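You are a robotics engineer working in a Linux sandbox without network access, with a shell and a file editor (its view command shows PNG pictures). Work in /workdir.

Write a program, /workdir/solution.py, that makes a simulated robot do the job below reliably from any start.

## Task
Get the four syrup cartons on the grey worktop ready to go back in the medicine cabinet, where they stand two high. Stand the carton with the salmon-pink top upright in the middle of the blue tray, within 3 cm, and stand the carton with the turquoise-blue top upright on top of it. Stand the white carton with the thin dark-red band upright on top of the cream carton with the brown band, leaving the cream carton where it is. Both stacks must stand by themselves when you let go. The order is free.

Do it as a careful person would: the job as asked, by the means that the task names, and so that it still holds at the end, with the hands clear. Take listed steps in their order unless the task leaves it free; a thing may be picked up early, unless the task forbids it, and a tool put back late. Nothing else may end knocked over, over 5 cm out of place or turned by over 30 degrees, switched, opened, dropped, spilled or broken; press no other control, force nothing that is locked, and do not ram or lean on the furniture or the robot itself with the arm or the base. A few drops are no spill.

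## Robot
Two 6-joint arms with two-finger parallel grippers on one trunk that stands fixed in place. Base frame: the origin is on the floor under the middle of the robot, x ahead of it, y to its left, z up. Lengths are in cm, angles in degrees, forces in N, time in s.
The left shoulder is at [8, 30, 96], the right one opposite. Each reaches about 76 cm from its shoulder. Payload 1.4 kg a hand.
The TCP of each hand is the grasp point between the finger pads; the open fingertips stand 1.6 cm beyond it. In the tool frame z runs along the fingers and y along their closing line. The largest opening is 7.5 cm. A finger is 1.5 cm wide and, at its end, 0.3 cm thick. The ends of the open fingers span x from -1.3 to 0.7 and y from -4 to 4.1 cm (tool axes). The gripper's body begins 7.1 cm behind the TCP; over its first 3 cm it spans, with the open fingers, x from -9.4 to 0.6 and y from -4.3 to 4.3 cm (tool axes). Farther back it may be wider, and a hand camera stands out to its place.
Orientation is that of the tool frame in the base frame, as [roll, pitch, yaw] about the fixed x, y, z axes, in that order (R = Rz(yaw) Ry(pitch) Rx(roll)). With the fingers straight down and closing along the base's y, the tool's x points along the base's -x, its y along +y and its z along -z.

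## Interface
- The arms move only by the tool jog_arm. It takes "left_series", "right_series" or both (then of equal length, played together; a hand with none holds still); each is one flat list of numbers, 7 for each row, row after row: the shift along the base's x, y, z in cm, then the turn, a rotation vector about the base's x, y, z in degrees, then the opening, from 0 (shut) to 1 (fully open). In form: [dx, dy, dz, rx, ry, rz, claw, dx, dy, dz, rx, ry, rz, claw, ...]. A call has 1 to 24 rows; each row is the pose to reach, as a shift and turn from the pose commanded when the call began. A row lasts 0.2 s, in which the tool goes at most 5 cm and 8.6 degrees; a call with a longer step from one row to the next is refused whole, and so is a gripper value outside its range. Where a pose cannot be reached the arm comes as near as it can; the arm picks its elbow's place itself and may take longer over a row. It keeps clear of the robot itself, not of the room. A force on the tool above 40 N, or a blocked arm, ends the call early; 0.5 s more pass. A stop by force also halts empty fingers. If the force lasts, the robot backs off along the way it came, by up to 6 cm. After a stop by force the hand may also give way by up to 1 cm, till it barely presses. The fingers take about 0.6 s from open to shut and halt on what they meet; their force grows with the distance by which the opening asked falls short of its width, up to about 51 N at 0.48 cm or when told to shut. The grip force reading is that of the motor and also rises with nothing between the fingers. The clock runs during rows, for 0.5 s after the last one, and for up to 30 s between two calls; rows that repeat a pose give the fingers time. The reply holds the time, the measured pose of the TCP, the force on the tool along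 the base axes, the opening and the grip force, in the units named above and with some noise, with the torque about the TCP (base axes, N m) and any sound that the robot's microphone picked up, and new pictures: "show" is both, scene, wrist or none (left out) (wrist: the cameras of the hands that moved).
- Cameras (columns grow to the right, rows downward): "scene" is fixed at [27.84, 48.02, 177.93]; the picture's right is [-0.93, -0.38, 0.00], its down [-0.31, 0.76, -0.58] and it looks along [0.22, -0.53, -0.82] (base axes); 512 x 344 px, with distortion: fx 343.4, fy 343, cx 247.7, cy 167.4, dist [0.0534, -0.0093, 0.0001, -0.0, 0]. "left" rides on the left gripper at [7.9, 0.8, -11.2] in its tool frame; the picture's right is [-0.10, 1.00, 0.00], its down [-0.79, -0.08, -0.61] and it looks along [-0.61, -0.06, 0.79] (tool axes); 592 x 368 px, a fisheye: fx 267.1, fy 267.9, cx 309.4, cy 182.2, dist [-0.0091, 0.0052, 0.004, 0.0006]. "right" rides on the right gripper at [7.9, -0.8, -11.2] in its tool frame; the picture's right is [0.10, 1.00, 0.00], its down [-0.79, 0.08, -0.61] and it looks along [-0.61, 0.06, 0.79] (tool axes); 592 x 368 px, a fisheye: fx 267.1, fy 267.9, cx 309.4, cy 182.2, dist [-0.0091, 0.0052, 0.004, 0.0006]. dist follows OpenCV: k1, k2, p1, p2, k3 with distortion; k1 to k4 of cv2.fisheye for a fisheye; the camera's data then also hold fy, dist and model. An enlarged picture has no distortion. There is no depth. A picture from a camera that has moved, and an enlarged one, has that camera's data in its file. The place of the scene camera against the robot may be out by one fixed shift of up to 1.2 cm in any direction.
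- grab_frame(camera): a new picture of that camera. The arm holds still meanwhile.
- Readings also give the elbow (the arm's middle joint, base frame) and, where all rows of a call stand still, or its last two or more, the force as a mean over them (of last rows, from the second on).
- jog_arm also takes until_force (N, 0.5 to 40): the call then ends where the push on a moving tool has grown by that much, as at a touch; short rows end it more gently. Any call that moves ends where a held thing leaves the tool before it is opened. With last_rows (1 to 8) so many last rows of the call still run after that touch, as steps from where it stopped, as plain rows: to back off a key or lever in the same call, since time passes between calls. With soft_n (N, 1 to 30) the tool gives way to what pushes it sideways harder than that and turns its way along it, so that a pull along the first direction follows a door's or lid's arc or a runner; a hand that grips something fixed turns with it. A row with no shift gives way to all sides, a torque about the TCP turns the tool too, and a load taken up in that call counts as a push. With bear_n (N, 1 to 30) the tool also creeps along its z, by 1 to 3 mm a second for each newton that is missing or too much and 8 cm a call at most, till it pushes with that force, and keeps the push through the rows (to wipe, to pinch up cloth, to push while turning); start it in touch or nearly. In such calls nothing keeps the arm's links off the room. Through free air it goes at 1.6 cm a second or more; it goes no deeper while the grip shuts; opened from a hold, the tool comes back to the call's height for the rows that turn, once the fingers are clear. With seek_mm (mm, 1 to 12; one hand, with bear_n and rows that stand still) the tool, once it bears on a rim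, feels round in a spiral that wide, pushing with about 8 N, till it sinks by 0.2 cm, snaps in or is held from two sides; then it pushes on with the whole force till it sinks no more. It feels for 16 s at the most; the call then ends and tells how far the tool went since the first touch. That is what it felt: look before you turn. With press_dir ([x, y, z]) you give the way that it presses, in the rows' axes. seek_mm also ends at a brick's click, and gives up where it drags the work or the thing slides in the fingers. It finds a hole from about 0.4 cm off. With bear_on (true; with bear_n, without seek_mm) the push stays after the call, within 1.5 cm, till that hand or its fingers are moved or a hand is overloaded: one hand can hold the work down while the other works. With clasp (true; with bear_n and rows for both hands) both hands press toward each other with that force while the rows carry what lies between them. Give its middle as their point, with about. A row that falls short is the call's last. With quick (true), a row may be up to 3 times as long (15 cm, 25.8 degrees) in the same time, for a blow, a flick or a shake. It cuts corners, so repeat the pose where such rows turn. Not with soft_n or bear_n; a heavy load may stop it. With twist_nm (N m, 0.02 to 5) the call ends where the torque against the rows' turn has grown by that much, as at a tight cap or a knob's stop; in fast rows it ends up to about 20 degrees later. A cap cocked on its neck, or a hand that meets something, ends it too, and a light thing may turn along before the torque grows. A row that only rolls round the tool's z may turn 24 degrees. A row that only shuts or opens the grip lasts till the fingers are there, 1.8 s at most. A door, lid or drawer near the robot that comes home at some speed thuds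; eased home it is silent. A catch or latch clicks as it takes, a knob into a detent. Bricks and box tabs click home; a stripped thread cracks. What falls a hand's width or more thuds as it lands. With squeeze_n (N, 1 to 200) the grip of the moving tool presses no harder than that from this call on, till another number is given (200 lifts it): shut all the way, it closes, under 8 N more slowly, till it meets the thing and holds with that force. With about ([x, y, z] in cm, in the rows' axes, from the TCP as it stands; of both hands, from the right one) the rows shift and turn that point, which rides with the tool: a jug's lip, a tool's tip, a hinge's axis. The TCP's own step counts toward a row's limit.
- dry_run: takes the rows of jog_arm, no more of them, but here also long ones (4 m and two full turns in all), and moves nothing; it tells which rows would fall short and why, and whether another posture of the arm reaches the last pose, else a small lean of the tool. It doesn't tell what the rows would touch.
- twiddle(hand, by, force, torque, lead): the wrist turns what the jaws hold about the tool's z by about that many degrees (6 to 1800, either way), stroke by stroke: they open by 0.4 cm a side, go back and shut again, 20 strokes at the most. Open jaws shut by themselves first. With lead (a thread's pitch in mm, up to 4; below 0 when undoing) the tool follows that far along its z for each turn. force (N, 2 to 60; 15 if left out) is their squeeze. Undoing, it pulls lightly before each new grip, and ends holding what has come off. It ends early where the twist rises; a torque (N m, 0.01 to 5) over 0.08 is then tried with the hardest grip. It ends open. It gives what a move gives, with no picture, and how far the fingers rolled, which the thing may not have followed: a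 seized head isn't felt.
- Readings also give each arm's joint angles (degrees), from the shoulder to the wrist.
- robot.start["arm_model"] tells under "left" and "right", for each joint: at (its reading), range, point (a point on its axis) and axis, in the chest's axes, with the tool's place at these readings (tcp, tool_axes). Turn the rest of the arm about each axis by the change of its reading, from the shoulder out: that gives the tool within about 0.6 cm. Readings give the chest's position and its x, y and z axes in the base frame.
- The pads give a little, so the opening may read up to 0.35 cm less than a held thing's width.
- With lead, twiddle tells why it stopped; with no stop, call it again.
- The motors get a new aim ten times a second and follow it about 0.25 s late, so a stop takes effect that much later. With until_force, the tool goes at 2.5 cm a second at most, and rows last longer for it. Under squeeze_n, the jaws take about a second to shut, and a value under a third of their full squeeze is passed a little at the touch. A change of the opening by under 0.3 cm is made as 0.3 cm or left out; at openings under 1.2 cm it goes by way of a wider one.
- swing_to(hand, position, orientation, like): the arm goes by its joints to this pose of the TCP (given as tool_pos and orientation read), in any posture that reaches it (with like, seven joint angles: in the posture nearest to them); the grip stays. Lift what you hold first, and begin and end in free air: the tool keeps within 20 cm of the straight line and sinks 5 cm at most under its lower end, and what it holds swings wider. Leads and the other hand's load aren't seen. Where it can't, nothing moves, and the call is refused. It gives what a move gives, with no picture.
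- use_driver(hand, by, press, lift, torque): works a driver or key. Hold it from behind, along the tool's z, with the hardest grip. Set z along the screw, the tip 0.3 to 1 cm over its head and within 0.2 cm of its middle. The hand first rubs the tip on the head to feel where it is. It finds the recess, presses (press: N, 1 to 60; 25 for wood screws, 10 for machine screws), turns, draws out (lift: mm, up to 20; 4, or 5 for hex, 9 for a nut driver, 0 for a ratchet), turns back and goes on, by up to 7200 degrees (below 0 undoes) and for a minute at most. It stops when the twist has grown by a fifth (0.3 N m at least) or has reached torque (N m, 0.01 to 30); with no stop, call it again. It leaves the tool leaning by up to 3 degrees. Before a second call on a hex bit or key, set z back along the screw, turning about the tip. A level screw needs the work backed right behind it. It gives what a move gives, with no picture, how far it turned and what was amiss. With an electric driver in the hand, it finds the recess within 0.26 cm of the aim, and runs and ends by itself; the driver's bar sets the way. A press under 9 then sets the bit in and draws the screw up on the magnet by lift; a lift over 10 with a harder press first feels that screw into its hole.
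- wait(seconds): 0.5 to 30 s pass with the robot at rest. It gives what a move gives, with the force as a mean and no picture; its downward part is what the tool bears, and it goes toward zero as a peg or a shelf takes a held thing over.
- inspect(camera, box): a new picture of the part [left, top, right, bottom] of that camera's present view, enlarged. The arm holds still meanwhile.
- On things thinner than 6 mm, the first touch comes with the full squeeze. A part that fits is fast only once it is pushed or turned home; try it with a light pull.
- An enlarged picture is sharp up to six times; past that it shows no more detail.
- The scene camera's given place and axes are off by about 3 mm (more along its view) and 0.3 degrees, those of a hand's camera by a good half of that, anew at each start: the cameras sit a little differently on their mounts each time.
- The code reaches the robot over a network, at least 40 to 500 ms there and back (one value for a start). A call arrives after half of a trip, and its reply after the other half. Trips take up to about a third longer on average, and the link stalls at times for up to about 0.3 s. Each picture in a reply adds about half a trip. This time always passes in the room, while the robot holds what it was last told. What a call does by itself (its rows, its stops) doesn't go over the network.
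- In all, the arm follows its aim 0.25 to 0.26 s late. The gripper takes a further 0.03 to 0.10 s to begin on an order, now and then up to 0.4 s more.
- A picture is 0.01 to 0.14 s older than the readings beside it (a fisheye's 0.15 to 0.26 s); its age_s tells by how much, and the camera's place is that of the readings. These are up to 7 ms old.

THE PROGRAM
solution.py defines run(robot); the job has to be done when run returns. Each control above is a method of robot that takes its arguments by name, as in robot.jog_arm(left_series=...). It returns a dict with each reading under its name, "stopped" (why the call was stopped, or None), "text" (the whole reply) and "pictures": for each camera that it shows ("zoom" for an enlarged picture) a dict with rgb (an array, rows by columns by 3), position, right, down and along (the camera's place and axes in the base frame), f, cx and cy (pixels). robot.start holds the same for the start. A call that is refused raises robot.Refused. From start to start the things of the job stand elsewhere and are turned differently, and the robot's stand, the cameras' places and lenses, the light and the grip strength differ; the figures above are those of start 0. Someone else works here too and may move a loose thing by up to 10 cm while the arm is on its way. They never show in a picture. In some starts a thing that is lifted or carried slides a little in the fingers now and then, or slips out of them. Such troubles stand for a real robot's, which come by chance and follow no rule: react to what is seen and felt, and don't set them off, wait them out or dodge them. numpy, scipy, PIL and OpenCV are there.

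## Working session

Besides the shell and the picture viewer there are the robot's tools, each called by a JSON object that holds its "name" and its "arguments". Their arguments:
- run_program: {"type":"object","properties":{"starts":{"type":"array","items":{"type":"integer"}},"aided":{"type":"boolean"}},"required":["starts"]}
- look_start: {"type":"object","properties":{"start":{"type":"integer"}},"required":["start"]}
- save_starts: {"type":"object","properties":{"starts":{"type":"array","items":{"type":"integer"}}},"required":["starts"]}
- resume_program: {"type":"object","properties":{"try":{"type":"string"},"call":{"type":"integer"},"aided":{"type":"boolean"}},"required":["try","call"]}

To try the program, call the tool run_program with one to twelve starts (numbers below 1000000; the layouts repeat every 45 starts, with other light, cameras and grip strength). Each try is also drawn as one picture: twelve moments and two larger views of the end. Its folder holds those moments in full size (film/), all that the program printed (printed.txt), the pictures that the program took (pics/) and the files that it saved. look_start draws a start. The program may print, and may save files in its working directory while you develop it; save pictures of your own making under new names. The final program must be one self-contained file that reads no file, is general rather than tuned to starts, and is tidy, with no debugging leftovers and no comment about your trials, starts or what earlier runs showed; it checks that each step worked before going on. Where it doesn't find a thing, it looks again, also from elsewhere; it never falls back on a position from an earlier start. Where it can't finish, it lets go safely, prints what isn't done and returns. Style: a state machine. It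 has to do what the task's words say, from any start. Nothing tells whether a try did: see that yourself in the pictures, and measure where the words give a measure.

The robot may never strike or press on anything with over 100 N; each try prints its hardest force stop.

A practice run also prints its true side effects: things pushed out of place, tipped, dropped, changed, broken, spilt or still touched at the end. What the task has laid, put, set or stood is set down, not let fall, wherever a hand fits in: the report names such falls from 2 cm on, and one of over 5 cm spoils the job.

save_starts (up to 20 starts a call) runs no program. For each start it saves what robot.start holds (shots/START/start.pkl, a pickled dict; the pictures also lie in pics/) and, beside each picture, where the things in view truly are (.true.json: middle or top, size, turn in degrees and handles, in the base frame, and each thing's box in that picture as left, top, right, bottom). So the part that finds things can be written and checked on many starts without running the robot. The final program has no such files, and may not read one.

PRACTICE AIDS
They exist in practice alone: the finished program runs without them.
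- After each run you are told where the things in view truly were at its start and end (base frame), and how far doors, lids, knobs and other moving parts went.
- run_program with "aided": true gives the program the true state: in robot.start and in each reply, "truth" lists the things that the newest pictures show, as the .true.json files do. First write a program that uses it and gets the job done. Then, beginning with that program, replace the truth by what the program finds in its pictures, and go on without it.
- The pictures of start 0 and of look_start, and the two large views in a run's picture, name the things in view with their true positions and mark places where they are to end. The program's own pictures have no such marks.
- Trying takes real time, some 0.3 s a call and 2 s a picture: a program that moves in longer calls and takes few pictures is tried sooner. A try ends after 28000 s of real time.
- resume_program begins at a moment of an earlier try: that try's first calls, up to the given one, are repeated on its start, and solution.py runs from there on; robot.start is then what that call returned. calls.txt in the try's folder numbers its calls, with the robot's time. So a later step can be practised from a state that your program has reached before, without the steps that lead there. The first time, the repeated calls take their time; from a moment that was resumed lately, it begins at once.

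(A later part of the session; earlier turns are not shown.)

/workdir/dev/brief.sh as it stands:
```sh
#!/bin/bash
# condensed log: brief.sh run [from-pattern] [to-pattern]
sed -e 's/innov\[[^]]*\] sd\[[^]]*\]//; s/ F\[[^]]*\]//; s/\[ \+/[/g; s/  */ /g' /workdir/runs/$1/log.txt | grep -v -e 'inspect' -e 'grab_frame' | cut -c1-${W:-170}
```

```bash
cd /workdir; cat src/e_plan.py
```

```text
# ---------------------------------------------------------------- where things stand, and free ways

def lies(pose):
    return tilt(pose) > 45


def nearest_axis(pose, way):
    """Which of a box's axes is nearest to a direction, and that axis pointing along with it."""
    shares = way @ pose[:3, :3]
    axis = np.abs(shares).argmax()
    return axis, pose[:3, axis] * np.sign(shares[axis])


def rested(pose, name, height):
    """The carton come to rest with its lowest face on a surface of that height."""
    axis, up = nearest_axis(pose, UP)
    foot = pose[:3, 3] - up * HALF[name][axis]
    return frame([*foot[:2], height + HALF[name][axis]], turn(np.degrees(np.cross(up, UP))) @ pose[:3, :3])


def gripped(pose, tool):
    """The carton as the closing fingers turn it and push it to the middle between them."""
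    local, closing = np.linalg.inv(tool) @ pose, np.array([0, 1, 0])
    local = frame(rotation=turn(np.degrees(np.cross(nearest_axis(local, closing)[1], closing)))) @ local
    local[1, 3] = 0
    return tool @ local


def surface(world, support):
    if support in SIZES:
        return highest(world[support], HALF[support])
    return WORKTOP + (TRAY_FLOOR if support == "tray" else 0)


def support_of(world, pose):
    """What a carton at a pose rests on: another carton, the tray, or None for the worktop."""
    for other in SIZES:
        if other in world and apart(pose, world[other]) < 3 and pose[2, 3] > world[other][2, 3] + 5:
            return other
    foot = np.array([*pose[:2, 3], WORKTOP + 1])
    return "tray" if "tray" in world and box_distance(foot, world["tray"], HALF["tray"]) < 0 else None


def stands_on(world, name, support, within):
    pose = world[name]
    return (tilt(pose) < 5 and apart(pose, world[support]) < within
            and abs(lowest(pose, HALF[name]) - surface(world, support)) < 1)


def would_stand(world, name, support):
    """Whether a held carton is borne, and would come to rest in its place if it were let go."""
    pose = world[name]
    height = surface(world, support or support_of(world, pose))
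    rest = rested(pose, name, height)
    if abs(lowest(pose, HALF[name]) - height) > 0.9 or np.linalg.norm(offset(pose, rest)[3:]) > 15:
        return False
    if support in SIZES:
        return apart(rest, world[support]) < 1 and apart(pose, world[support]) < 1.7
    return support is None or apart(rest, world[support]) < 2.7


def finished(world):
    """The cartons that stand where they belong."""
    done = set()
    for name, support in GOALS.items():
        if name in world and support in world and (support in done or support not in GOALS):
            if stands_on(world, name, support, 2.75 if support == "tray" else 1.4):
                done.add(name)
    return done


def known_worktop(world):
    """Places that are sure to be worktop, which is square to the robot: they lie within the span of the things."""
    known = np.vstack([apply(world["tray"], lattice(HALF["tray"] - 2.5)), *(world[name][:3, 3] for name in SIZES)])
    return np.array(list(product(*map(np.arange, known.min(0)[:2], known.max(0)[:2], (3.5, 4)), [0])))


def solids(world, *skip):
    """The cartons and the tray's walls as boxes."""
    length, width, height = HALF["tray"]
    walls = (([length - 0.5, 0, 0], [0.5, width, height]), ([0, width - 0.5, 0], [length, 0.5, height]))
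    boxes = [(pose, HALF[name]) for name, pose in world.items() if name in SIZES and name not in skip]
    if "tray" in world:
        boxes += [(world["tray"] @ frame(sign * np.array(place)), np.array(half))
                  for sign in (-1, 1) for place, half in walls]
    return boxes


def obstacles(world, side, *skip):
    """The boxes that an arm has to miss: the things and the other arm, parked."""
    other = (frame([10, -31 * SIDES[side], 110]), np.array([19.0, 8, 25]))
    return solids(world, *skip) + [other]


def gap(points, radii, boxes, floor=WORKTOP):
    """The least distance of each set of spheres from the boxes and the worktop."""
    points = np.float32(points)
    distance = points[..., 2] - floor
    for pose, half in boxes:
        distance = np.minimum(distance, box_distance(points, pose, half))
    return (distance - radii).min(-1)


def shortfall(value, wanted):
    return np.maximum(wanted - value, 0) ** 2


def route(side, start, end, boxes, opening, load, wary):
    """A path that rises from start, swings over by the joints and comes down on end, and its clearance.

    load holds the points of a carried carton in the tool frame. A wary path keeps above the height
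    of a carton even where none is known.
    """
    def clearance(tools, boxes, floor=WORKTOP):
        clear = gap(*arm_spheres(side, tools, opening), boxes)
        return np.minimum(clear, gap(apply(tools, load), 0, boxes, floor)) if len(load) else clear

    heights = np.r_[0:8:2, 8:33:3]
    joints = [np.clip(inverse(side, lifted(side, pose, heights))[0], *JOINT_LIMITS) for pose in (start, end)]
    rise, fall = forward(side, np.array(joints))
    swings = forward(side, np.linspace(joints[0][:, None], joints[1][None], 30))
    over = clearance(swings, boxes).min(0)
    up, down = (np.minimum.accumulate(np.r_[9, clearance(column[1:], boxes, 0)]) for column in (rise, fall))
    ends = np.minimum.outer(up, down)
    costs = 0.1 * np.add.outer(heights, heights) + 2 * shortfall(over, 3.5) + shortfall(ends, 1.2)
    if wary:
        layer = frame([75, 0, WORKTOP]), np.array([40, 70, 2 * HALF["pink"][2]])
        costs += shortfall(clearance(swings, [layer]).min(0), 2.5)
    i, k = np.unravel_index(costs.argmin(), costs.shape)
    return np.concatenate([rise[:i], swings[:, i, k], fall[:k][::-1]]), min(over[i, k], ends[i, k])


def finger_opening(side, name, tool, boxes):
    """The opening that leaves the fingers the most room between a carton and its neighbours."""
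    column = lifted(side, tool, np.arange(0.0, 6))
    return max(np.arange(OPENING, 2 * HALF[name][0] + 0.8, -0.2),
               key=lambda opening: gap(*arm_spheres(side, column, opening), boxes, 0).min() + 0.01 * opening)


# ---------------------------------------------------------------- planning

EXTRA_MOVE = 12.0
NO_WAY = 1e3


@dataclass
class Move:
    """Carry a carton: grip is the tool in its frame, target its pose as it touches down."""
    cost: float
    name: str
    side: str
    grip: np.ndarray
    target: np.ndarray
    support: str | None

    def outcome(self, world):
        return {**world, self.name: rested(self.target, self.name, surface(world, self.support))}


def cheapest(moves):
    return sorted(moves, key=lambda move: move.cost)


def grips_from_behind(name, pitches, shorts, belows):
    """Tool poses in a carton's frame, short of its axis and below its top, and what each costs."""
    pitch, short, below = np.array(list(product(pitches, shorts, belows)), float).T
    grips = frame(np.c_[-short, 0 * short, HALF[name][2] - below]) @ tool_axes(pitch, 0)
    return grips, 2 * short ** 2 + 0.5 * (4.5 - below) ** 2 + np.minimum(((pitch - 32) / 35) ** 2, 2)


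def grips_from_above(name):
    """Tool poses in the frame of a carton that lies with its -x side up, in which the hand is clear of it."""
    grips = grips_from_behind(name, (-58, -50, -40, -28, -15, 0, 15, 28, 40, 50, 58), [0.7], (2, 5.3, 8.6))[0]
    grips = np.concatenate([grips, grips @ spin(2, 180)])
    hand = hand_spheres("left", OPENING)
    return grips[gap(apply(grips, hand[:, :3]), hand[:, 3], [(np.eye(4), HALF[name])], -np.inf) > 0.8]


def goal_spots(world, name):
    """Places for a carton's foot and their costs; in the tray also some short of the middle."""
    support = GOALS[name]
    middle = np.array([*world[support][:2, 3], surface(world, support)])
    spots = [(middle, 0)]
    if support == "tray":
        way = unit((arm_base(nearest_side(middle)) - middle) * [1, 1, 0])
        spots += [(middle + short * turn(UP * angle) @ way, cost)
                  for short, angle, cost in ((1, 0, 1.5), (1.8, 0, 5), (1.8, -35, 5), (1.8, 35, 5), (2.3, 0, 18))]
    return spots


def goal_poses(world, name, side, spot):
    """Ways to set a carton down on a spot: turned, and leaning back a little where reach is short."""
    way = spot - arm_base(side)
    yaws = np.degrees(np.arctan2(way[1], way[0])) + np.arange(-60, 61, 12)
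    leans, edge = np.array([0.0, 4, 8, 12]), HALF[name] * [1, 0, 1]
    costs, pivots = np.zeros(len(yaws)), np.full(len(leans), edge[0])
    if GOALS[name] in SIZES:
        square = offset(np.eye(4), world[GOALS[name]])[5]
        yaws = np.r_[yaws, square + np.arange(0, 360, 90)]
        costs = 1.5 * np.abs(np.sin(np.radians(2 * (yaws - square))))
        pivots += 0.3 * (leans > 0)
    tipped = frame(np.outer(pivots, [-1, 0, 0])) @ spin(1, -leans) @ frame(edge)
    poses = frame(spot) @ spin(2, yaws)[:, None] @ tipped
    return poses.reshape(-1, 4, 4), (costs[:, None] + 0.5 * leans + 0.012 * leans ** 3).ravel()


class Planner:
    """Picks the hands, the grips and the order of work, with stops on the worktop where they are needed.

    lacking tells how much less slack each stretched arm has by its readings than by its true pose.
    held is the move under way, if its carton is in the hand.
    """

    def __init__(self, worktop, lacking):
        self.worktop, self.lacking = worktop, lacking

    def stance_costs(self, side, name, poses, grips, boxes):
        """The cost of holding a carton at each pose by each grip, and of rising from there."""
        tools = poses[:, None] @ grips
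        q, slack = inverse(side, tools)
        slack -= self.lacking[side]
        ok = (slack > LEAST_SLACK) & (joint_room(q) > 5)
        costs = np.full(ok.shape, NO_WAY)
        if ok.any():
            tools, q, slack = tools[ok], q[ok], slack[ok]
            rise = lifted(side, tools, np.array([[0.0], [3.0], [8.0]]))
            room = joint_room(inverse(side, rise)[0]).min(0)
            aside = (np.linalg.inv(tools) @ rise[-1])[:, 1, 3]
            carton = apply(rise @ np.linalg.inv(grips)[np.nonzero(ok)[1]], lattice(HALF[name], 2))
            hand = arm_spheres(side, rise, 2 * HALF[name][0] + 0.9)
            clear = np.minimum(gap(*hand, boxes), gap(carton, -0.5, boxes, 0)).min(0)
            costs[ok] = (3 * shortfall(clear, 2.6) + 150 * shortfall(clear, 0.5) + 15 * aside ** 2
                         + shortfall(slack, 1.8) + 30 * shortfall(slack, 0.9) + 0.06 * shortfall(room, 15)
                         + (q[:, 4] / 45) ** 2 + (q[:, 5] / 70) ** 2 + NO_WAY * ((clear < -0.2) | (room < 5)))
        return costs

    def takes(self, world, name, side, held):
        """The grips that a hand can get: the tool's poses in the turned carton, those turns, the costs."""
        if held:
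            grips = QUARTERS.swapaxes(1, 2) @ held.grip
            best = np.argmax(grips[:, 1, 1], keepdims=True)
            return grips[best], QUARTERS[best], np.array([0 if side == held.side else NO_WAY])
        pitches = (7, 9, 11, 15, 20, 25, 32, 42, 55, 70)
        grips, own = grips_from_behind(name, pitches, (0, 0.6, 1.2, 1.7), (1.5, 2.5, 3.5, 4.5))
        costs = self.stance_costs(side, name, world[name] @ QUARTERS, grips, obstacles(world, side, name))
        loaded = any(stands_on(world, other, name, 4) for other in SIZES)
        return grips, QUARTERS[costs.argmin(0)], costs.min(0) + own + NO_WAY * loaded

    def moves_to(self, world, name, side, taken, targets, extra, support):
        """For each target pose that the hand can serve, the move with the cheapest grip."""
        best = [i for i in np.argsort(taken[2])[:None if support else 12] if taken[2][i] < NO_WAY]
        if not best:
            return []
        grips, turns, costs = (column[best] for column in taken)
        boxes = obstacles(world, side, name, support)
        costs = costs + extra[:, None] + self.stance_costs(side, name, targets, grips, boxes)
        return [Move(costs[i, k], name, side, turns[k] @ grips[k], targets[i] @ turns[k].T, support)
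                for i, k in enumerate(costs.argmin(1)) if costs[i, k] < NO_WAY]

    def goal_moves(self, world, name, held):
        """The best move onto each spot that would do as the carton's goal."""
        taken, found = {side: self.takes(world, name, side, held) for side in SIDES}, []
        for spot, cost in goal_spots(world, name):
            moves = []
            for side in SIDES:
                targets, extra = goal_poses(world, name, side, spot)
                moves += self.moves_to(world, name, side, taken[side], targets, extra + cost, GOALS[name])
            found += cheapest(moves)[:1]
        return found

    def places(self, world, name, lying=False):
        """Poses at free places on the worktop and the cost of a stop there, with taking a standing carton on."""
        postures = spin(2, np.arange(0, 360, 22.5)) @ rested(spin(1, 90 * lying), name, WORKTOP)
        poses = (frame(self.worktop)[:, None] @ postures).reshape(-1, 4, 4)
        others = [(pose, HALF[other]) for other, pose in world.items() if other != name]
        room = gap(apply(poses, lattice(HALF[name])), 0, others, 0)
        poses, costs = poses[room > 1.5], EXTRA_MOVE + 0.2 * shortfall(room[room > 1.5], 5.5)
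        if lying:
            return poses, costs
        side = nearest_side(world["cream" if name == "white" else "tray"][:3, 3])
        grips = QUARTERS @ grips_from_behind(name, [11], [0.8], [1.5])[0]
        again = self.stance_costs(side, name, poses, grips, obstacles(world, side, name))
        return poses, costs + np.minimum(again.min(1), 20)

    def stop_moves(self, world, name, held):
        """Moves to a few separate places on the worktop."""
        poses, extra = self.places(world, name)
        moves, found = [], []
        for side in SIDES:
            moves += self.moves_to(world, name, side, self.takes(world, name, side, held), poses, extra, None)
        while moves and len(found) < 3:
            found.append(cheapest(moves)[0])
            moves = [move for move in moves if apart(move.target, found[-1].target) > 8]
        return found

    def onward_targets(self, world, name, grips):
        """For each hand and grip on a fallen carton: where best to set it down, and the cost until it stands."""
        (standing, stand_costs), (lying, lie_costs) = (self.places(world, name, flag) for flag in (False, True))
        poses = np.concatenate([standing, lying])
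        table = np.array([[self.stance_costs(side, name, poses, grip[None], obstacles(world, side, name))[:, 0]
                           for grip in grips] for side in SIDES])
        rest = np.r_[stand_costs, lie_costs + NO_WAY]
        for _ in range(3):
            onward = (table + rest).min(2, keepdims=True)
            rest[len(standing):] = lie_costs + (table + onward).min((0, 1))[len(standing):]
        return {side: (poses[costs.argmin(1)], costs.min(1)) for side, costs in zip(SIDES, table + rest)}

    def raising_moves(self, world, name, held):
        """Moves that stand a fallen carton up, or lay it so that it can be. Fingers set askew turn it as they shut."""
        turned = min(QUARTERS, key=lambda turned: (world[name] @ turned)[2, 0])
        grips = turned @ grips_from_above(name)
        if held:
            targets, costs = self.onward_targets(world, name, turned.T @ np.array([held.grip, *grips]))[held.side]
            return [Move(costs[0], name, held.side, held.grip, targets[0] @ turned.T, None)]
        moves = []
        for side, (targets, costs) in self.onward_targets(world, name, turned.T @ grips).items():
            for (grip, target, cost), skew in product(zip(grips, targets, costs), (0, -10, 10, -20, 20)):
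                tool = moved(world[name] @ grip, [0, 0, 0, 0, 0, skew])
                cost += 0.03 * skew ** 2 + self.stance_costs(
                    side, name, gripped(world[name], tool)[None], grip[None], obstacles(world, side, name)).item()
                moves.append(Move(cost, name, side, np.linalg.inv(world[name]) @ tool, target @ turned.T, None))
        return moves

    def next_moves(self, world, held, stopping):
        done, moves = finished(world) - {held and held.name}, []
        for name in [held.name] if held else [name for name in GOALS if name not in done]:
            if GOALS[name] in done or GOALS[name] not in GOALS and not lies(world[GOALS[name]]):
                moves += self.goal_moves(world, name, held)
            if stopping:
                moves += self.stop_moves(world, name, held)
        return cheapest(moves)

    def search(self, world, stops, bound, held=None):
        """The cheapest list of moves, below the bound, that ends the job with that many stops at most."""
        if not held and len(finished(world)) == len(GOALS):
            return []
        best = None
        for move in self.next_moves(world, held, stops and bound > EXTRA_MOVE):
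            if move.cost < bound:
                rest = self.search(move.outcome(world), stops if move.support else stops - 1, bound - move.cost)
                if rest is not None:
                    best = [move, *rest]
                    bound = sum(step.cost for step in best) - 1
        return best

    def plan(self, world, held):
        """The next moves: stand up a fallen carton; else do the whole job; else do any part of it."""
        fallen = [name for name in ([held.name] if held else SIZES) if lies(world[name])]
        moves = [move for name in fallen for move in self.raising_moves(world, name, held) if move.cost < NO_WAY]
        best, bound = cheapest(moves)[:1], NO_WAY
        for stops in range(0 if fallen else 3):
            best = self.search(world, stops, bound, held) or best
            bound = sum(move.cost for move in best) if best else NO_WAY
            if bound < 55 * (stops + 1):
                break
        return best or self.next_moves(world, held, False)[:1]
```

{"name": "run_program", "arguments": {"starts": [180,181,182,183,184,185,186,187,188,189,190,191], "aided": true}}

```text
start 180: the program ran to its end; ended at 222 s after 167 calls; force stops 0; side effects: none; picture: runs/023_start180/film.png
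truly, at the start (base frame, cm): vitamin C syrup carton middle [55.6, -17.0, 92.7], turned -153.0 degrees; blue stock tray top [81.3, -9.5, 87.3], turned -91.0 degrees; multivitamin carton middle [65.0, -26.6, 92.5], turned 149.0 degrees; allergy syrup carton middle [59.7, 12.5, 92.3], turned -118.0 degrees; cough syrup carton middle [49.5, -1.4, 92.3], turned 161.0 degrees; top supply chest drawer middle [69.2, -10.0, 74.4], slid to 0.0 (shut 0.0, open 44.5)
truly, at the end (base frame, cm): vitamin C syrup carton middle [80.1, -9.5, 93.1], turned -177.0 degrees; blue stock tray top [81.5, -9.5, 87.3], turned -91.0 degrees; multivitamin carton middle [80.4, -9.5, 104.3], turned -165.0 degrees; allergy syrup carton middle [49.7, -1.6, 103.0], turned -109.0 degrees; cough syrup carton middle [49.5, -1.4, 92.3], turned 161.0 degrees
truly, parts that move: top supply chest drawer slides from 0 (shut) to 445 (open) mm: 0 at the start, 0 to 0 on the way, 0 at the end; second supply chest drawer slides from 0 (shut) to 445 (open) mm: 0 at the start, 0 to 0 on the way, 0 at the end
Setback: the right arm stopped: stopped in row 9 (right hand): the held thing left the tool; the commanded pose is now the measured one.
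Both stacks stand.

start 181: the program ran to its end; ended at 452 s after 405 calls; force stops 0; side effects: none; picture: runs/023_start181/film.png
truly, at the start (base frame, cm): vitamin C syrup carton middle [57.3, -12.4, 92.7], turned 67.0 degrees; blue stock tray top [82.8, -17.7, 87.3], turned 171.0 degrees; multivitamin carton middle [64.7, -36.3, 92.5], turned -48.0 degrees; allergy syrup carton middle [53.8, 16.1, 92.3], turned -104.0 degrees; cough syrup carton middle [59.2, -3.6, 92.3], turned 62.0 degrees; top supply chest drawer middle [64.2, -10.0, 74.4], slid to 0.0 (shut 0.0, open 44.5); second supply chest drawer middle [64.2, -10.0, 60.9], slid to 0.0 (shut 0.0, open 44.5); blue stock tray middle [82.8, -17.7, 89.5], turned 171.0 degrees
truly, at the end (base frame, cm): vitamin C syrup carton middle [57.3, -12.4, 92.7], turned 67.0 degrees; blue stock tray top [82.8, -17.7, 87.3], turned 171.0 degrees; multivitamin carton middle [64.7, -36.3, 92.5], turned -48.0 degrees; allergy syrup carton middle [54.3, 16.0, 92.3], turned -103.0 degrees; cough syrup carton middle [59.5, -3.6, 92.3], turned 58.0 degrees
truly, parts that move: top supply chest drawer slides from 0 (shut) to 445 (open) mm: 0 at the start, 0 to 0 on the way, 0 at the end; second supply chest drawer slides from 0 (shut) to 445 (open) mm: 0 at the start, 0 to 0 on the way, 0 at the end
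Setback: the white carton didn't touch down where it should.
Setback: no longer in place: cream.
Setback: the white carton didn't touch down where it should.
Setback: the white carton didn't touch down where it should.
Setback: the white carton didn't touch down where it should.
Setback: the white carton didn't touch down where it should.
Setback: the white carton didn't touch down where it should.
Setback: the white carton didn't touch down where it should.
Setback: the white carton didn't touch down where it should.
Setback: the white carton didn't touch down where it should.
Setback: the white carton didn't touch down where it should.
Setback: the white carton didn't touch down where it should.
Setback: the white carton didn't touch down where it should.
Setback: the white carton didn't touch down where it should.
Not done: pink on tray, turquoise on pink, white on cream.

start 182: the program ran to its end; ended at 217 s after 172 calls; force stops 0; side effects: none; picture: runs/023_start182/film.png
truly, at the start (base frame, cm): vitamin C syrup carton middle [54.4, -8.5, 92.7], turned -132.0 degrees; blue stock tray top [76.9, 2.3, 87.3], turned 21.0 degrees; multivitamin carton middle [65.7, -21.8, 92.5], turned -180.0 degrees; allergy syrup carton middle [55.0, 13.0, 92.3], turned -69.0 degrees; cough syrup carton middle [56.9, 5.6, 92.3], turned -79.0 degrees; top supply chest drawer middle [74.2, -5.0, 74.4], slid to 0.0 (shut 0.0, open 44.5)
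truly, at the end (base frame, cm): vitamin C syrup carton middle [75.5, 2.4, 93.1], turned -154.0 degrees; blue stock tray top [76.9, 2.3, 87.3], turned 21.0 degrees; multivitamin carton middle [75.3, 2.3, 104.3], turned -155.0 degrees; allergy syrup carton middle [57.0, 5.5, 103.0], turned -1.0 degrees; cough syrup carton middle [56.9, 5.6, 92.3], turned -79.0 degrees
truly, parts that move: top supply chest drawer slides from 0 (shut) to 445 (open) mm: 0 at the start, 0 to 0 on the way, 0 at the end; second supply chest drawer slides from 0 (shut) to 445 (open) mm: 0 at the start, 0 to 0 on the way, 0 at the end
Setback: no longer in place: pink.
Both stacks stand.

start 183: the program ran to its end; ended at 198 s after 139 calls; force stops 0; side effects: none; picture: runs/023_start183/film.png
truly, at the start (base frame, cm): vitamin C syrup carton middle [38.4, -14.6, 92.7], turned 92.0 degrees; blue stock tray top [66.3, 10.2, 87.3], turned -40.0 degrees; multivitamin carton middle [46.5, -23.8, 92.5], turned 173.0 degrees; allergy syrup carton middle [39.1, 8.1, 92.3], turned -88.0 degrees; cough syrup carton middle [45.7, 4.3, 92.3], turned 1.0 degrees; blue stock tray middle [66.3, 10.2, 89.5], turned -40.0 degrees; top supply chest drawer middle [59.2, -5.0, 74.4], slid to 0.0 (shut 0.0, open 44.5)
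truly, at the end (base frame, cm): vitamin C syrup carton middle [66.3, 10.6, 93.1], turned 163.0 degrees; blue stock tray top [66.7, 10.2, 87.3], turned -40.0 degrees; multivitamin carton middle [66.2, 10.7, 104.3], turned -146.0 degrees; allergy syrup carton middle [45.8, 4.4, 103.0], turned -89.0 degrees; cough syrup carton middle [45.7, 4.3, 92.3], turned 0.0 degrees
truly, parts that move: top supply chest drawer slides from 0 (shut) to 445 (open) mm: 0 at the start, 0 to 0 on the way, 0 at the end; second supply chest drawer slides from 0 (shut) to 445 (open) mm: 0 at the start, 0 to 0 on the way, 0 at the end
Both stacks stand.

start 184: the program ran to its end; ended at 208 s after 144 calls; force stops 0; side effects: none; picture: runs/023_start184/film.png
truly, at the start (base frame, cm): vitamin C syrup carton middle [50.7, -9.7, 92.7], turned -164.0 degrees; blue stock tray top [77.6, -2.0, 87.3], turned 101.0 degrees; multivitamin carton middle [56.8, -30.3, 92.5], turned -76.0 degrees; allergy syrup carton middle [53.3, 9.6, 92.3], turned 150.0 degrees; cough syrup carton middle [53.9, -0.2, 92.3], turned -1.0 degrees; top supply chest drawer middle [69.2, -10.0, 74.4], slid to 0.0 (shut 0.0, open 44.5)
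truly, at the end (base frame, cm): vitamin C syrup carton middle [76.2, -2.4, 93.1], turned -173.0 degrees; blue stock tray top [77.7, -2.0, 87.3], turned 101.0 degrees; multivitamin carton middle [75.8, -2.4, 104.3], turned -72.0 degrees; allergy syrup carton middle [53.5, -0.6, 103.0], turned 178.0 degrees; cough syrup carton middle [53.9, -0.2, 92.3], turned -1.0 degrees
truly, parts that move: top supply chest drawer slides from 0 (shut) to 445 (open) mm: 0 at the start, 0 to 0 on the way, 0 at the end; second supply chest drawer slides from 0 (shut) to 445 (open) mm: 0 at the start, 0 to 0 on the way, 0 at the end
Both stacks stand.

start 185: the program ran to its end; ended at 292 s after 170 calls; force stops 0; side effects: none; picture: runs/023_start185/film.png
truly, at the start (base frame, cm): vitamin C syrup carton middle [51.7, -23.4, 92.7], turned 73.0 degrees; blue stock tray top [79.6, -13.5, 87.3], turned -153.0 degrees; multivitamin carton middle [54.8, -34.1, 92.5], turned 129.0 degrees; allergy syrup carton middle [66.1, 9.5, 92.3], turned 138.0 degrees; cough syrup carton middle [50.3, 0.7, 92.3], turned -18.0 degrees; top supply chest drawer middle [59.2, -10.0, 74.4], slid to 0.0 (shut 0.0, open 44.5); second supply chest drawer middle [59.2, -10.0, 60.9], slid to 0.0 (shut 0.0, open 44.5)
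truly, at the end (base frame, cm): vitamin C syrup carton middle [78.7, -13.7, 93.1], turned 103.0 degrees; multivitamin carton middle [79.1, -13.5, 104.3], turned 103.0 degrees; allergy syrup carton middle [50.5, 0.4, 103.0], turned 162.0 degrees; cough syrup carton middle [50.3, 0.7, 92.3], turned -18.0 degrees
truly, parts that move: top supply chest drawer slides from 0 (shut) to 445 (open) mm: 0 at the start, 0 to 0 on the way, 0 at the end; second supply chest drawer slides from 0 (shut) to 445 (open) mm: 0 at the start, 0 to 0 on the way, 0 at the end
Setback: no longer in place: pink.
Both stacks stand.

start 186: the program ran to its end; ended at 203 s after 146 calls; force stops 0; side effects: none; picture: runs/023_start186/film.png
truly, at the start (base frame, cm): vitamin C syrup carton middle [57.5, -4.4, 92.7], turned -89.0 degrees; blue stock tray top [76.3, -5.2, 87.3], turned 12.0 degrees; multivitamin carton middle [50.4, -23.3, 92.5], turned -7.0 degrees; allergy syrup carton middle [44.2, 11.5, 92.3], turned 88.0 degrees; cough syrup carton middle [47.2, 0.4, 92.3], turned 136.0 degrees; top supply chest drawer middle [64.2, -5.0, 74.4], slid to 0.0 (shut 0.0, open 44.5)
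truly, at the end (base frame, cm): vitamin C syrup carton middle [76.1, -5.1, 93.1], turned -71.0 degrees; blue stock tray top [76.3, -5.2, 87.3], turned 12.0 degrees; multivitamin carton middle [76.5, -4.9, 104.3], turned 20.0 degrees; allergy syrup carton middle [47.2, 0.3, 103.0], turned 46.0 degrees; cough syrup carton middle [47.2, 0.4, 92.3], turned 136.0 degrees
truly, parts that move: top supply chest drawer slides from 0 (shut) to 445 (open) mm: 0 at the start, 0 to 0 on the way, 0 at the end; second supply chest drawer slides from 0 (shut) to 445 (open) mm: 0 at the start, 0 to 0 on the way, 0 at the end
Both stacks stand.

start 187: the program ran to its end; ended at 246 s after 139 calls; force stops 0; side effects: none; picture: runs/023_start187/film.png
truly, at the start (base frame, cm): vitamin C syrup carton middle [51.3, -20.1, 92.7], turned -38.0 degrees; blue stock tray top [75.3, -12.1, 87.3], turned -169.0 degrees; multivitamin carton middle [45.0, -30.0, 92.5], turned 128.0 degrees; allergy syrup carton middle [55.6, 19.8, 92.3], turned -104.0 degrees; cough syrup carton middle [53.2, -1.3, 92.3], turned 172.0 degrees; top supply chest drawer middle [54.2, -5.0, 74.4], slid to 0.0 (shut 0.0, open 44.5); second supply chest drawer middle [54.2, -5.0, 60.9], slid to 0.0 (shut 0.0, open 44.5)
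truly, at the end (base frame, cm): vitamin C syrup carton middle [76.4, -11.9, 93.1], turned 14.0 degrees; blue stock tray top [75.3, -12.1, 87.3], turned -169.0 degrees; multivitamin carton middle [76.7, -11.5, 104.3], turned 104.0 degrees; allergy syrup carton middle [53.4, -1.4, 103.0], turned -98.0 degrees; cough syrup carton middle [53.2, -1.3, 92.3], turned 172.0 degrees
truly, parts that move: top supply chest drawer slides from 0 (shut) to 445 (open) mm: 0 at the start, 0 to 0 on the way, 0 at the end; second supply chest drawer slides from 0 (shut) to 445 (open) mm: 0 at the start, 0 to 0 on the way, 0 at the end
Both stacks stand.

start 188: the program ran to its end; ended at 219 s after 139 calls; force stops 0; side effects: none; picture: runs/023_start188/film.png
truly, at the start (base frame, cm): vitamin C syrup carton middle [46.9, -19.9, 92.7], turned 71.0 degrees; blue stock tray top [69.7, -22.4, 87.3], turned 152.0 degrees; multivitamin carton middle [50.4, -26.4, 92.5], turned -3.0 degrees; allergy syrup carton middle [64.4, 1.5, 92.3], turned -170.0 degrees; cough syrup carton middle [46.0, -10.9, 92.3], turned 50.0 degrees; blue stock tray middle [69.7, -22.4, 89.5], turned 152.0 degrees; top supply chest drawer middle [64.2, -5.0, 74.4], slid to 0.0 (shut 0.0, open 44.5)
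truly, at the end (base frame, cm): vitamin C syrup carton middle [70.6, -22.5, 93.1], turned 73.0 degrees; blue stock tray top [69.9, -22.4, 87.3], turned 152.0 degrees; multivitamin carton middle [70.6, -22.1, 104.3], turned -17.0 degrees; allergy syrup carton middle [46.3, -10.6, 103.0], turned -130.0 degrees; cough syrup carton middle [46.0, -10.9, 92.3], turned 49.0 degrees
truly, parts that move: top supply chest drawer slides from 0 (shut) to 445 (open) mm: 0 at the start, 0 to 0 on the way, 0 at the end; second supply chest drawer slides from 0 (shut) to 445 (open) mm: 0 at the start, 0 to 0 on the way, 0 at the end
Both stacks stand.

start 189: the program ran to its end; ended at 181 s after 143 calls; force stops 0; side effects: none; picture: runs/023_start189/film.png
truly, at the start (base frame, cm): vitamin C syrup carton middle [44.4, -3.6, 92.7], turned -179.0 degrees; blue stock tray top [80.0, -10.4, 87.3], turned -169.0 degrees; multivitamin carton middle [57.4, -27.5, 92.5], turned -178.0 degrees; allergy syrup carton middle [51.1, 13.4, 92.3], turned 119.0 degrees; cough syrup carton middle [62.7, -7.6, 92.3], turned -90.0 degrees; top supply chest drawer middle [59.2, -5.0, 74.4], slid to 0.0 (shut 0.0, open 44.5)
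truly, at the end (base frame, cm): vitamin C syrup carton middle [79.0, -10.3, 93.1], turned -165.0 degrees; blue stock tray top [80.0, -10.4, 87.3], turned -169.0 degrees; multivitamin carton middle [78.7, -10.5, 104.3], turned -165.0 degrees; allergy syrup carton middle [63.1, -7.4, 103.0], turned 89.0 degrees; cough syrup carton middle [62.7, -7.6, 92.3], turned -91.0 degrees
truly, parts that move: top supply chest drawer slides from 0 (shut) to 445 (open) mm: 0 at the start, 0 to 0 on the way, 0 at the end; second supply chest drawer slides from 0 (shut) to 445 (open) mm: 0 at the start, 0 to 0 on the way, 0 at the end
Both stacks stand.

start 190: the program ran to its end; ended at 197 s after 143 calls; force stops 0; side effects: none; picture: runs/023_start190/film.png
truly, at the start (base frame, cm): vitamin C syrup carton middle [46.7, -16.5, 92.7], turned -40.0 degrees; blue stock tray top [66.9, -0.4, 87.3], turned 15.0 degrees; multivitamin carton middle [45.9, -25.9, 92.5], turned -20.0 degrees; allergy syrup carton middle [49.2, 12.1, 92.3], turned 29.0 degrees; cough syrup carton middle [45.8, 3.4, 92.3], turned 68.0 degrees; blue stock tray middle [66.9, -0.4, 89.5], turned 15.0 degrees; top supply chest drawer middle [64.2, -5.0, 74.4], slid to 0.0 (shut 0.0, open 44.5)
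truly, at the end (base frame, cm): vitamin C syrup carton middle [67.6, -0.3, 93.1], turned 26.0 degrees; blue stock tray top [67.1, -0.3, 87.3], turned 15.0 degrees; multivitamin carton middle [67.7, 0.0, 104.3], turned 24.0 degrees; allergy syrup carton middle [46.0, 3.1, 103.0], turned 68.0 degrees; cough syrup carton middle [45.8, 3.4, 92.3], turned 68.0 degrees
truly, parts that move: top supply chest drawer slides from 0 (shut) to 445 (open) mm: 0 at the start, 0 to 0 on the way, 0 at the end; second supply chest drawer slides from 0 (shut) to 445 (open) mm: 0 at the start, 0 to 0 on the way, 0 at the end
Both stacks stand.

start 191: the program ran to its end; ended at 433 s after 226 calls; force stops 0; side effects: none; picture: runs/023_start191/film.png
truly, at the start (base frame, cm): vitamin C syrup carton middle [52.8, -21.9, 92.7], turned -138.0 degrees; blue stock tray top [78.7, 6.4, 87.3], turned 171.0 degrees; multivitamin carton middle [53.1, -32.2, 92.5], turned 24.0 degrees; allergy syrup carton middle [60.7, 21.0, 92.3], turned 54.0 degrees; cough syrup carton middle [49.1, -6.9, 92.3], turned -113.0 degrees; top supply chest drawer middle [64.2, -5.0, 74.4], slid to 0.0 (shut 0.0, open 44.5); second supply chest drawer middle [64.2, -5.0, 60.9], slid to 0.0 (shut 0.0, open 44.5)
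truly, at the end (base frame, cm): vitamin C syrup carton middle [77.8, 6.6, 93.1], turned -108.0 degrees; blue stock tray top [78.7, 6.4, 87.3], turned 171.0 degrees; multivitamin carton middle [77.6, 6.7, 104.3], turned 72.0 degrees; allergy syrup carton middle [49.3, -7.0, 103.0], turned 66.0 degrees; cough syrup carton middle [49.1, -7.0, 92.3], turned -113.0 degrees
truly, parts that move: top supply chest drawer slides from 0 (shut) to 445 (open) mm: 0 at the start, 0 to 0 on the way, 0 at the end; second supply chest drawer slides from 0 (shut) to 445 (open) mm: 0 at the start, 0 to 0 on the way, 0 at the end
Setback: no longer in place: pink.
Both stacks stand.
```

```bash
cd /workdir/dev; python digest.py 023; W=200 ./brief.sh 023_start181 | head -90
```

```text
023:180 n168 pk1.4(1.5)[-0.1 -0.0] tu0.3 wh0.3 sl0.8  the right arm stopped: stopped i
023:181 n406 pk26.0(26.1)[-0.0  0.2] tu25.0 wh20.3 sl1.3 whit[ 0.2 -0.3  2.7]#46-47reco crea[ 0.3 -0.2  0.2]#65-66set_ crea[-0.3  0.2 -0.2]#88-89carr crea[ 0.2 -0.1  0.2]#102-103set_ whit[ 0.1 -0.1  2.5]#108-109reco whit[ 0.3 -0.1  2.3]#134-135reco crea[ 0.2 -0.2  0.1]#154-155set_ crea[-0.2  0.2 -0.2]#159-160reco whit[ 0.4 -0.2  2.7]#160-161reco crea[-0.3  0.2 -0.2]#186-187reco whit[ 0.3 -0.2  2.8]#187-188reco crea[ 0.3 -0.2  0.2]#207-208set_ crea[-0.3  0.1 -0.2]#213-214reco whit[ 0.6 -0.5  3.9]#214-215reco whit[ 0.4 -0.1  1.8]#239-240reco whit[ 0.2 -0.1  2.7]#264-265reco the white carton didn't touch do|no longer in place: cream|the white carton didn't touch do|the white carton didn't touch do|the white carton didn't touch do|the white carton didn't touch do|the white carton didn't touch do|the white carton didn't touch do|the white carton didn't touch do|the white carton didn't touch do|the white carton didn't touch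 do|the white carton didn't touch do|the white carton didn't touch do|the white carton didn't touch do
023:182 n173 pk1.4(1.3)[ 0.1 -0.1] tu0.2 wh0.1 sl0.7 pink[-0.3 -0.1 -0.1]#136-137carr pink[-0.3 -0.2 -0.1]#157-158rele no longer in place: pink
023:183 n140 pk0.6(0.6)[-0.0 -0.1] tu0.1 wh0.1 sl0.2  
023:184 n145 pk1.6(1.4)[ 0.2 -0.1] tu0.4 wh0.6 sl0.6 pink[0.3 0.1 0.1]#124-125set_ pink[-0.5 -0.1 -0.1]#129-130rele 
023:185 n171 pk0.9(1.0)[-0.1  0.1] tu0.4 wh0.4 sl1.2 pink[0.3 0.1 0.1]#118-119set_ no longer in place: pink
023:186 n147 pk0.2(0.2)[0.0 0.0] tu0.4 wh0.1 sl1.0  
023:187 n140 pk1.1(1.0)[-0.1 -0.1] tu0.5 wh0.2 sl0.9 pink[-0.3 -0.1 -0.1]#124-125rele 
023:188 n140 pk0.7(0.7)[-0.0  0.1] tu0.4 wh0.4 sl1.6  
023:189 n144 pk1.0(1.0)[-0.0 -0.2] tu0.4 wh0.4 sl0.7  
023:190 n144 pk0.5(0.5)[ 0.0 -0.1] tu0.3 wh0.4 sl1.2  
023:191 n227 pk0.9(0.9)[-0.0 -0.0] tu0.2 wh0.2 sl1.1 pink[-0.4  0.1 -0.1]#211-212rele no longer in place: pink
== clear_view 
 #1 t3.5 l 14r d[-4.01 0.02 16.18] -> [35.37 30.00 105.30] err[0.00 0.04 0.06] 0.6deg sl11.42 o7.5 g0.1 
 #2 t7.0 l 14r d[-8.37 0.00 6.70] -> [27.22 30.06 111.92] err[0.22 0.06 -0.08] 0.6deg sl17.49 o7.5 g0.0 
 #3 t10.4 r 14r d[-4.14 0.00 16.65] -> [35.81 -30.08 105.08] err[0.07 -0.08 -0.13] 0.7deg sl11.26 o7.5 g0.1 
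 #4 t13.9 r 14r d[-8.81 0.08 6.92] -> [27.10 -29.94 112.14] err[0.10 0.06 0.14] 0.6deg sl17.26 o7.5 g0.1 
== survey 
 tray scene True q1.00 [82.52 -18.28] T err[-0.28 -0.58]
 identify scene pink at[57.00 -13.20 92.70] tilt0 True q0.77/25 q0.44/15 q0.23/7 q0.08/3 T err[-0.17 -0.64 -0.00]
 identify scene turquoise at[64.20 -36.40 92.50] tilt0 True q0.83/32 q0.08/2 q0.09/3 q0.07/2 T err[-0.21 -0.27 -0.00]
 identify scene white at[53.80 15.60 92.35] tilt0 True q0.84/30 q0.01/1 q0.62/22 q0.50/17 T err[-0.07 -0.55 0.05]
 identify scene cream at[58.20 -6.80 92.35] tilt0 True q0.23/3 q0.86/23 q0.15/2 q0.65/16 T err[-0.14 -0.35 0.05]
 left pink True q0.07/3 q0.38/16 T err[-0.15 -0.33 0.00]
 left cream True q0.48/18 T err[-0.10 -0.29 0.05]
 left white True q0.78/30 T err[0.26 -0.50 0.05]
 left turquoise True q0.46/14 T err[0.10 -0.30 -0.01]
 right turquoise True q0.10/5 q0.67/35 T err[0.07 -0.39 -0.00]
 right pink True q0.48/20 T err[0.16 -0.50 0.00]
 right cream True q0.53/22 T err[0.19 -0.49 0.05]
 right white True q0.53/23 T err[0.24 -0.68 0.05]
== choose 
 PLAN wh l c0 p32 s0.0 b4.5 l0 cream[59.38 -4.17] | pi r c16 p15 s0.6 b2.5 l4 tray[80.54 -18.77] | tu r c21 p11 s1.2 b1.5 l8 pink[79.85 -18.87] 3.5s [-0.03 0.06]
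== approach white
 route clear 6.0 top 114 0.1s
 #12 t29.4 l 19r d[26.08 -14.02 -11.84] -> [53.04 16.14 100.67] err[-0.25 0.09 0.59] 0.9deg sl14.04 o7.5 g0.0 
 left pink True q0.01/0 q0.67/24 T err[0.42 -0.59 0.00]
 left cream True q0.69/25 T err[0.56 -0.59 0.05]
 left turquoise True q0.70/13 T err[0.38 -0.55 -0.00]
 left white True q0.88/16 T err[0.88 -0.57 0.05]
 scene white True q0.75/25 T err[0.86 -0.58 0.04]
 scene cream True q0.85/23 T err[0.70 -0.61 0.05]
 scene pink True q0.86/19 T err[0.63 -0.60 0.00]
 right pink True q0.78/36 T err[0.62 -0.57 0.01]
 right cream True q0.79/36 T err[0.66 -0.56 0.06]
 right white True q0.82/39 T err[0.80 -0.58 0.04]
 scene white True q0.69/22 T err[0.79 -0.58 0.04]
 scene pink True q0.72/21 T err[0.57 -0.64 0.01]
 scene turquoise True q0.78/30 T err[0.43 -0.61 -0.00]
 scene cream True q0.81/21 T err[0.63 -0.63 0.05]
 tray scene True q1.00 [83.31 -18.46] T err[0.41 -0.87]
 #17 t33.1 l 4r d[0.00 0.00 0.00] -> [53.03 16.13 100.63] err[-0.01 -0.01 -0.04] 0.0deg sl14.07 o7.5 g0.0 
 #18 t34.9 l 5r d[1.26 -0.07 -1.05] -> [54.00 15.98 98.97] err[-0.29 -0.08 -0.61] 0.6deg sl13.96 o7.5 g0.1 
 left pink True q0.64/26 T err[0.58 -0.65 0.01]
 left cream True q0.52/22 T err[0.65 -0.63 0.05]
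 left white True q0.96/18 T err[0.83 -0.56 0.04]
 left turquoise True q0.68/9 T err[0.47 -0.63 -0.00]
 #20 t36.6 l 3r d[0.37 0.11 -0.01] -> [54.41 16.00 99.09] err[0.04 -0.09 0.13] 0.3deg sl13.87 o7.5 g0.1 
 #21 t39.8 l 12r d[-0.10 0.11 -7.50] -> [54.69 16.04 92.24] err[0.38 -0.07 0.65] 0.8deg sl17.12 o7.5 g0.1 
== grasp white
 left pink True q0.70/27 T err[0.62 -0.66 0.00]
 left cream True q0.56/24 T err[0.71 -0.64 0.06]
 left white True q0.92/40 T err[0.90 -0.55 0.04]
 left turquoise True q0.74/7 T err[0.51 -0.63 -0.00]
 #23 t41.8 l 4r d[-0.27 0.11 -0.47] -> [54.48 16.15 91.65] err[0.06 -0.00 -0.12] 0.3deg sl17.23 o7.5 g0.0 
 #24 t44.8 l 4r d[0.00 0.00 0.00] -> [54.48 16.17 91.63] err[0.00 0.02 -0.02] 0.1deg sl17.24 o4.58 g20.7 
 #25 t46.7 l 6r d[0.01 -0.00 3.51] -> [53.62 16.45 92.64] err[-0.87 0.28 -2.50] 3.6deg sl16.17 o4.58 g20.3 
 #26 t49.3 l 7r d[0.86 -0.29 2.50] -> [54.50 16.21 95.07] err[0.02 0.05 -0.07] 0.4deg sl15.59 o4.58 g21.8 
 left pink True q0.68/27 T err[0.66 -0.66 0.00]
 left cream True q0.55/24 T err[0.73 -0.65 0.06]
 left white True q0.15/6 q0.91/38 grip[-0.22 -1.89 3.98] p29.9 tilt2.5 low87.12 T err[1.00 -0.59 -0.04] tilt=2
 left turquoise True q0.66/7 T err[0.51 -0.63 -0.00]
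== choose white
 PLAN wh l c0 p30 s1.9 b1.4 l0 cream[59.93 -4.25] | pi r c17 p11 s0.6 b1.5 l4 tray[81.12 -18.92] | tu r c22 p11 s1.2 b1.5 l8 pink[80.44 -19.02] 0.4s [0.58 -0.14]
== carry white
 route clear 3.2 top 114 0.1s
 #28 t54.2 l 15r d[0.86 -17.02 15.31] -> [55.43 -0.71 111.83] err[0.07 0.10 1.45] 1.2deg sl1.18 o4.58 g22.3 
 left turquoise True q0.63/20 T err[0.52 -0.62 -0.00]
 left white True q0.92/37 grip[-0.20 -1.95 4.19] p28.4 tilt0.8 low103.76 T err[0.96 -0.35 0.14] tilt=1
 left pink True q0.65/5 T err[0.70 -0.65 0.00]
 scene white True q0.66/25 grip[-0.23 -1.94 4.21] p28.4 tilt0.7 low103.60 T err[0.90 -0.61 -0.01] tilt=1
 scene cream True q0.81/21 T err[0.80 -0.65 0.06]
 scene pink True q0.85/18 T err[0.73 -0.65 0.00]
 right pink True q0.77/36 T err[0.74 -0.64 0.00]
 right cream True q0.74/34 T err[0.80 -0.62 0.06]
 right white True q0.80/32 grip[-0.24 -1.93 4.21] p28.4 tilt0.7 low103.62 T err[0.88 -0.58 0.00] tilt=1
 scene white True q0.50/18 q0.50/17 grip[-0.24 -1.92 4.21] p28.4 tilt0.7 low103.61 T err[0.86 -0.59 -0.00] tilt=1
 scene pink True q0.63/19 T err[0.73 -0.65 0.00]
 scene turquoise True q0.62/24 T err[0.57 -0.62 -0.00]
 scene cream True q0.78/21 T err[0.80 -0.63 0.06]
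 tray scene True q1.00 [83.59 -18.37] T err[0.63 -0.86]
== set_down white
 #33 t58.0 l 3r d[0.83 -0.44 -1.00] -> [56.28 -1.19 110.26] err[0.02 -0.04 -0.57] 0.7deg sl1.34 o4.58 g21.6 
 #34 t59.3 l 3r d[0.88 -0.46 -1.00] -> [57.19 -1.80 109.23] err[0.03 -0.15 -0.03] 0.3deg sl1.48 o4.58 g22.0 
 #35 t60.6 l 3r d[0.62 -0.22 -1.00] -> [57.67 -2.04 108.80] err[-0.14 -0.02 0.57] 0.5deg sl1.47 o4.58 g22.3 
 #36 t61.9 l 3r d[0.46 -0.16 -0.99] -> [58.29 -2.14 107.42] err[0.16 0.06 -0.39] 0.4deg sl1.50 o4.58 g22.4 
 #37 t63.2 l 3r d[0.29 -0.23 -0.53] -> [58.56 -2.34 107.39] err[-0.02 0.03 0.50] 0.6deg sl1.53 o4.58 g22.5 
 #38 t64.5 l 3r d[0.09 -0.09 -0.52] -> [58.64 -2.40 106.59] err[-0.01 0.03 -0.28] 0.5deg sl1.65 o4.58 g21.3 
 #39 t65.8 l 3r d[0.21 -0.16 -0.50] -> [58.89 -2.54 105.96] err[0.04 0.02 -0.13] 0.3deg sl1.65 o4.58 g22.2 
 #40 t67.1 l 3r d[0.00 0.00 -0.50] -> [59.26 -2.75 105.99] err[0.37 -0.21 0.53] 1.4deg sl1.85 o4.58 g22.4 
 #41 t68.4 l 3r d[0.00 0.00 -0.50] -> [59.44 -2.85 105.94] err[0.18 -0.10 0.45] 0.8deg sl2.03 o4.58 g22.5 
 left white True q0.91/36 grip[-0.20 -1.95 4.20] p27.9 tilt1.4 low97.85 T err[0.90 -0.56 0.06] tilt=2
```

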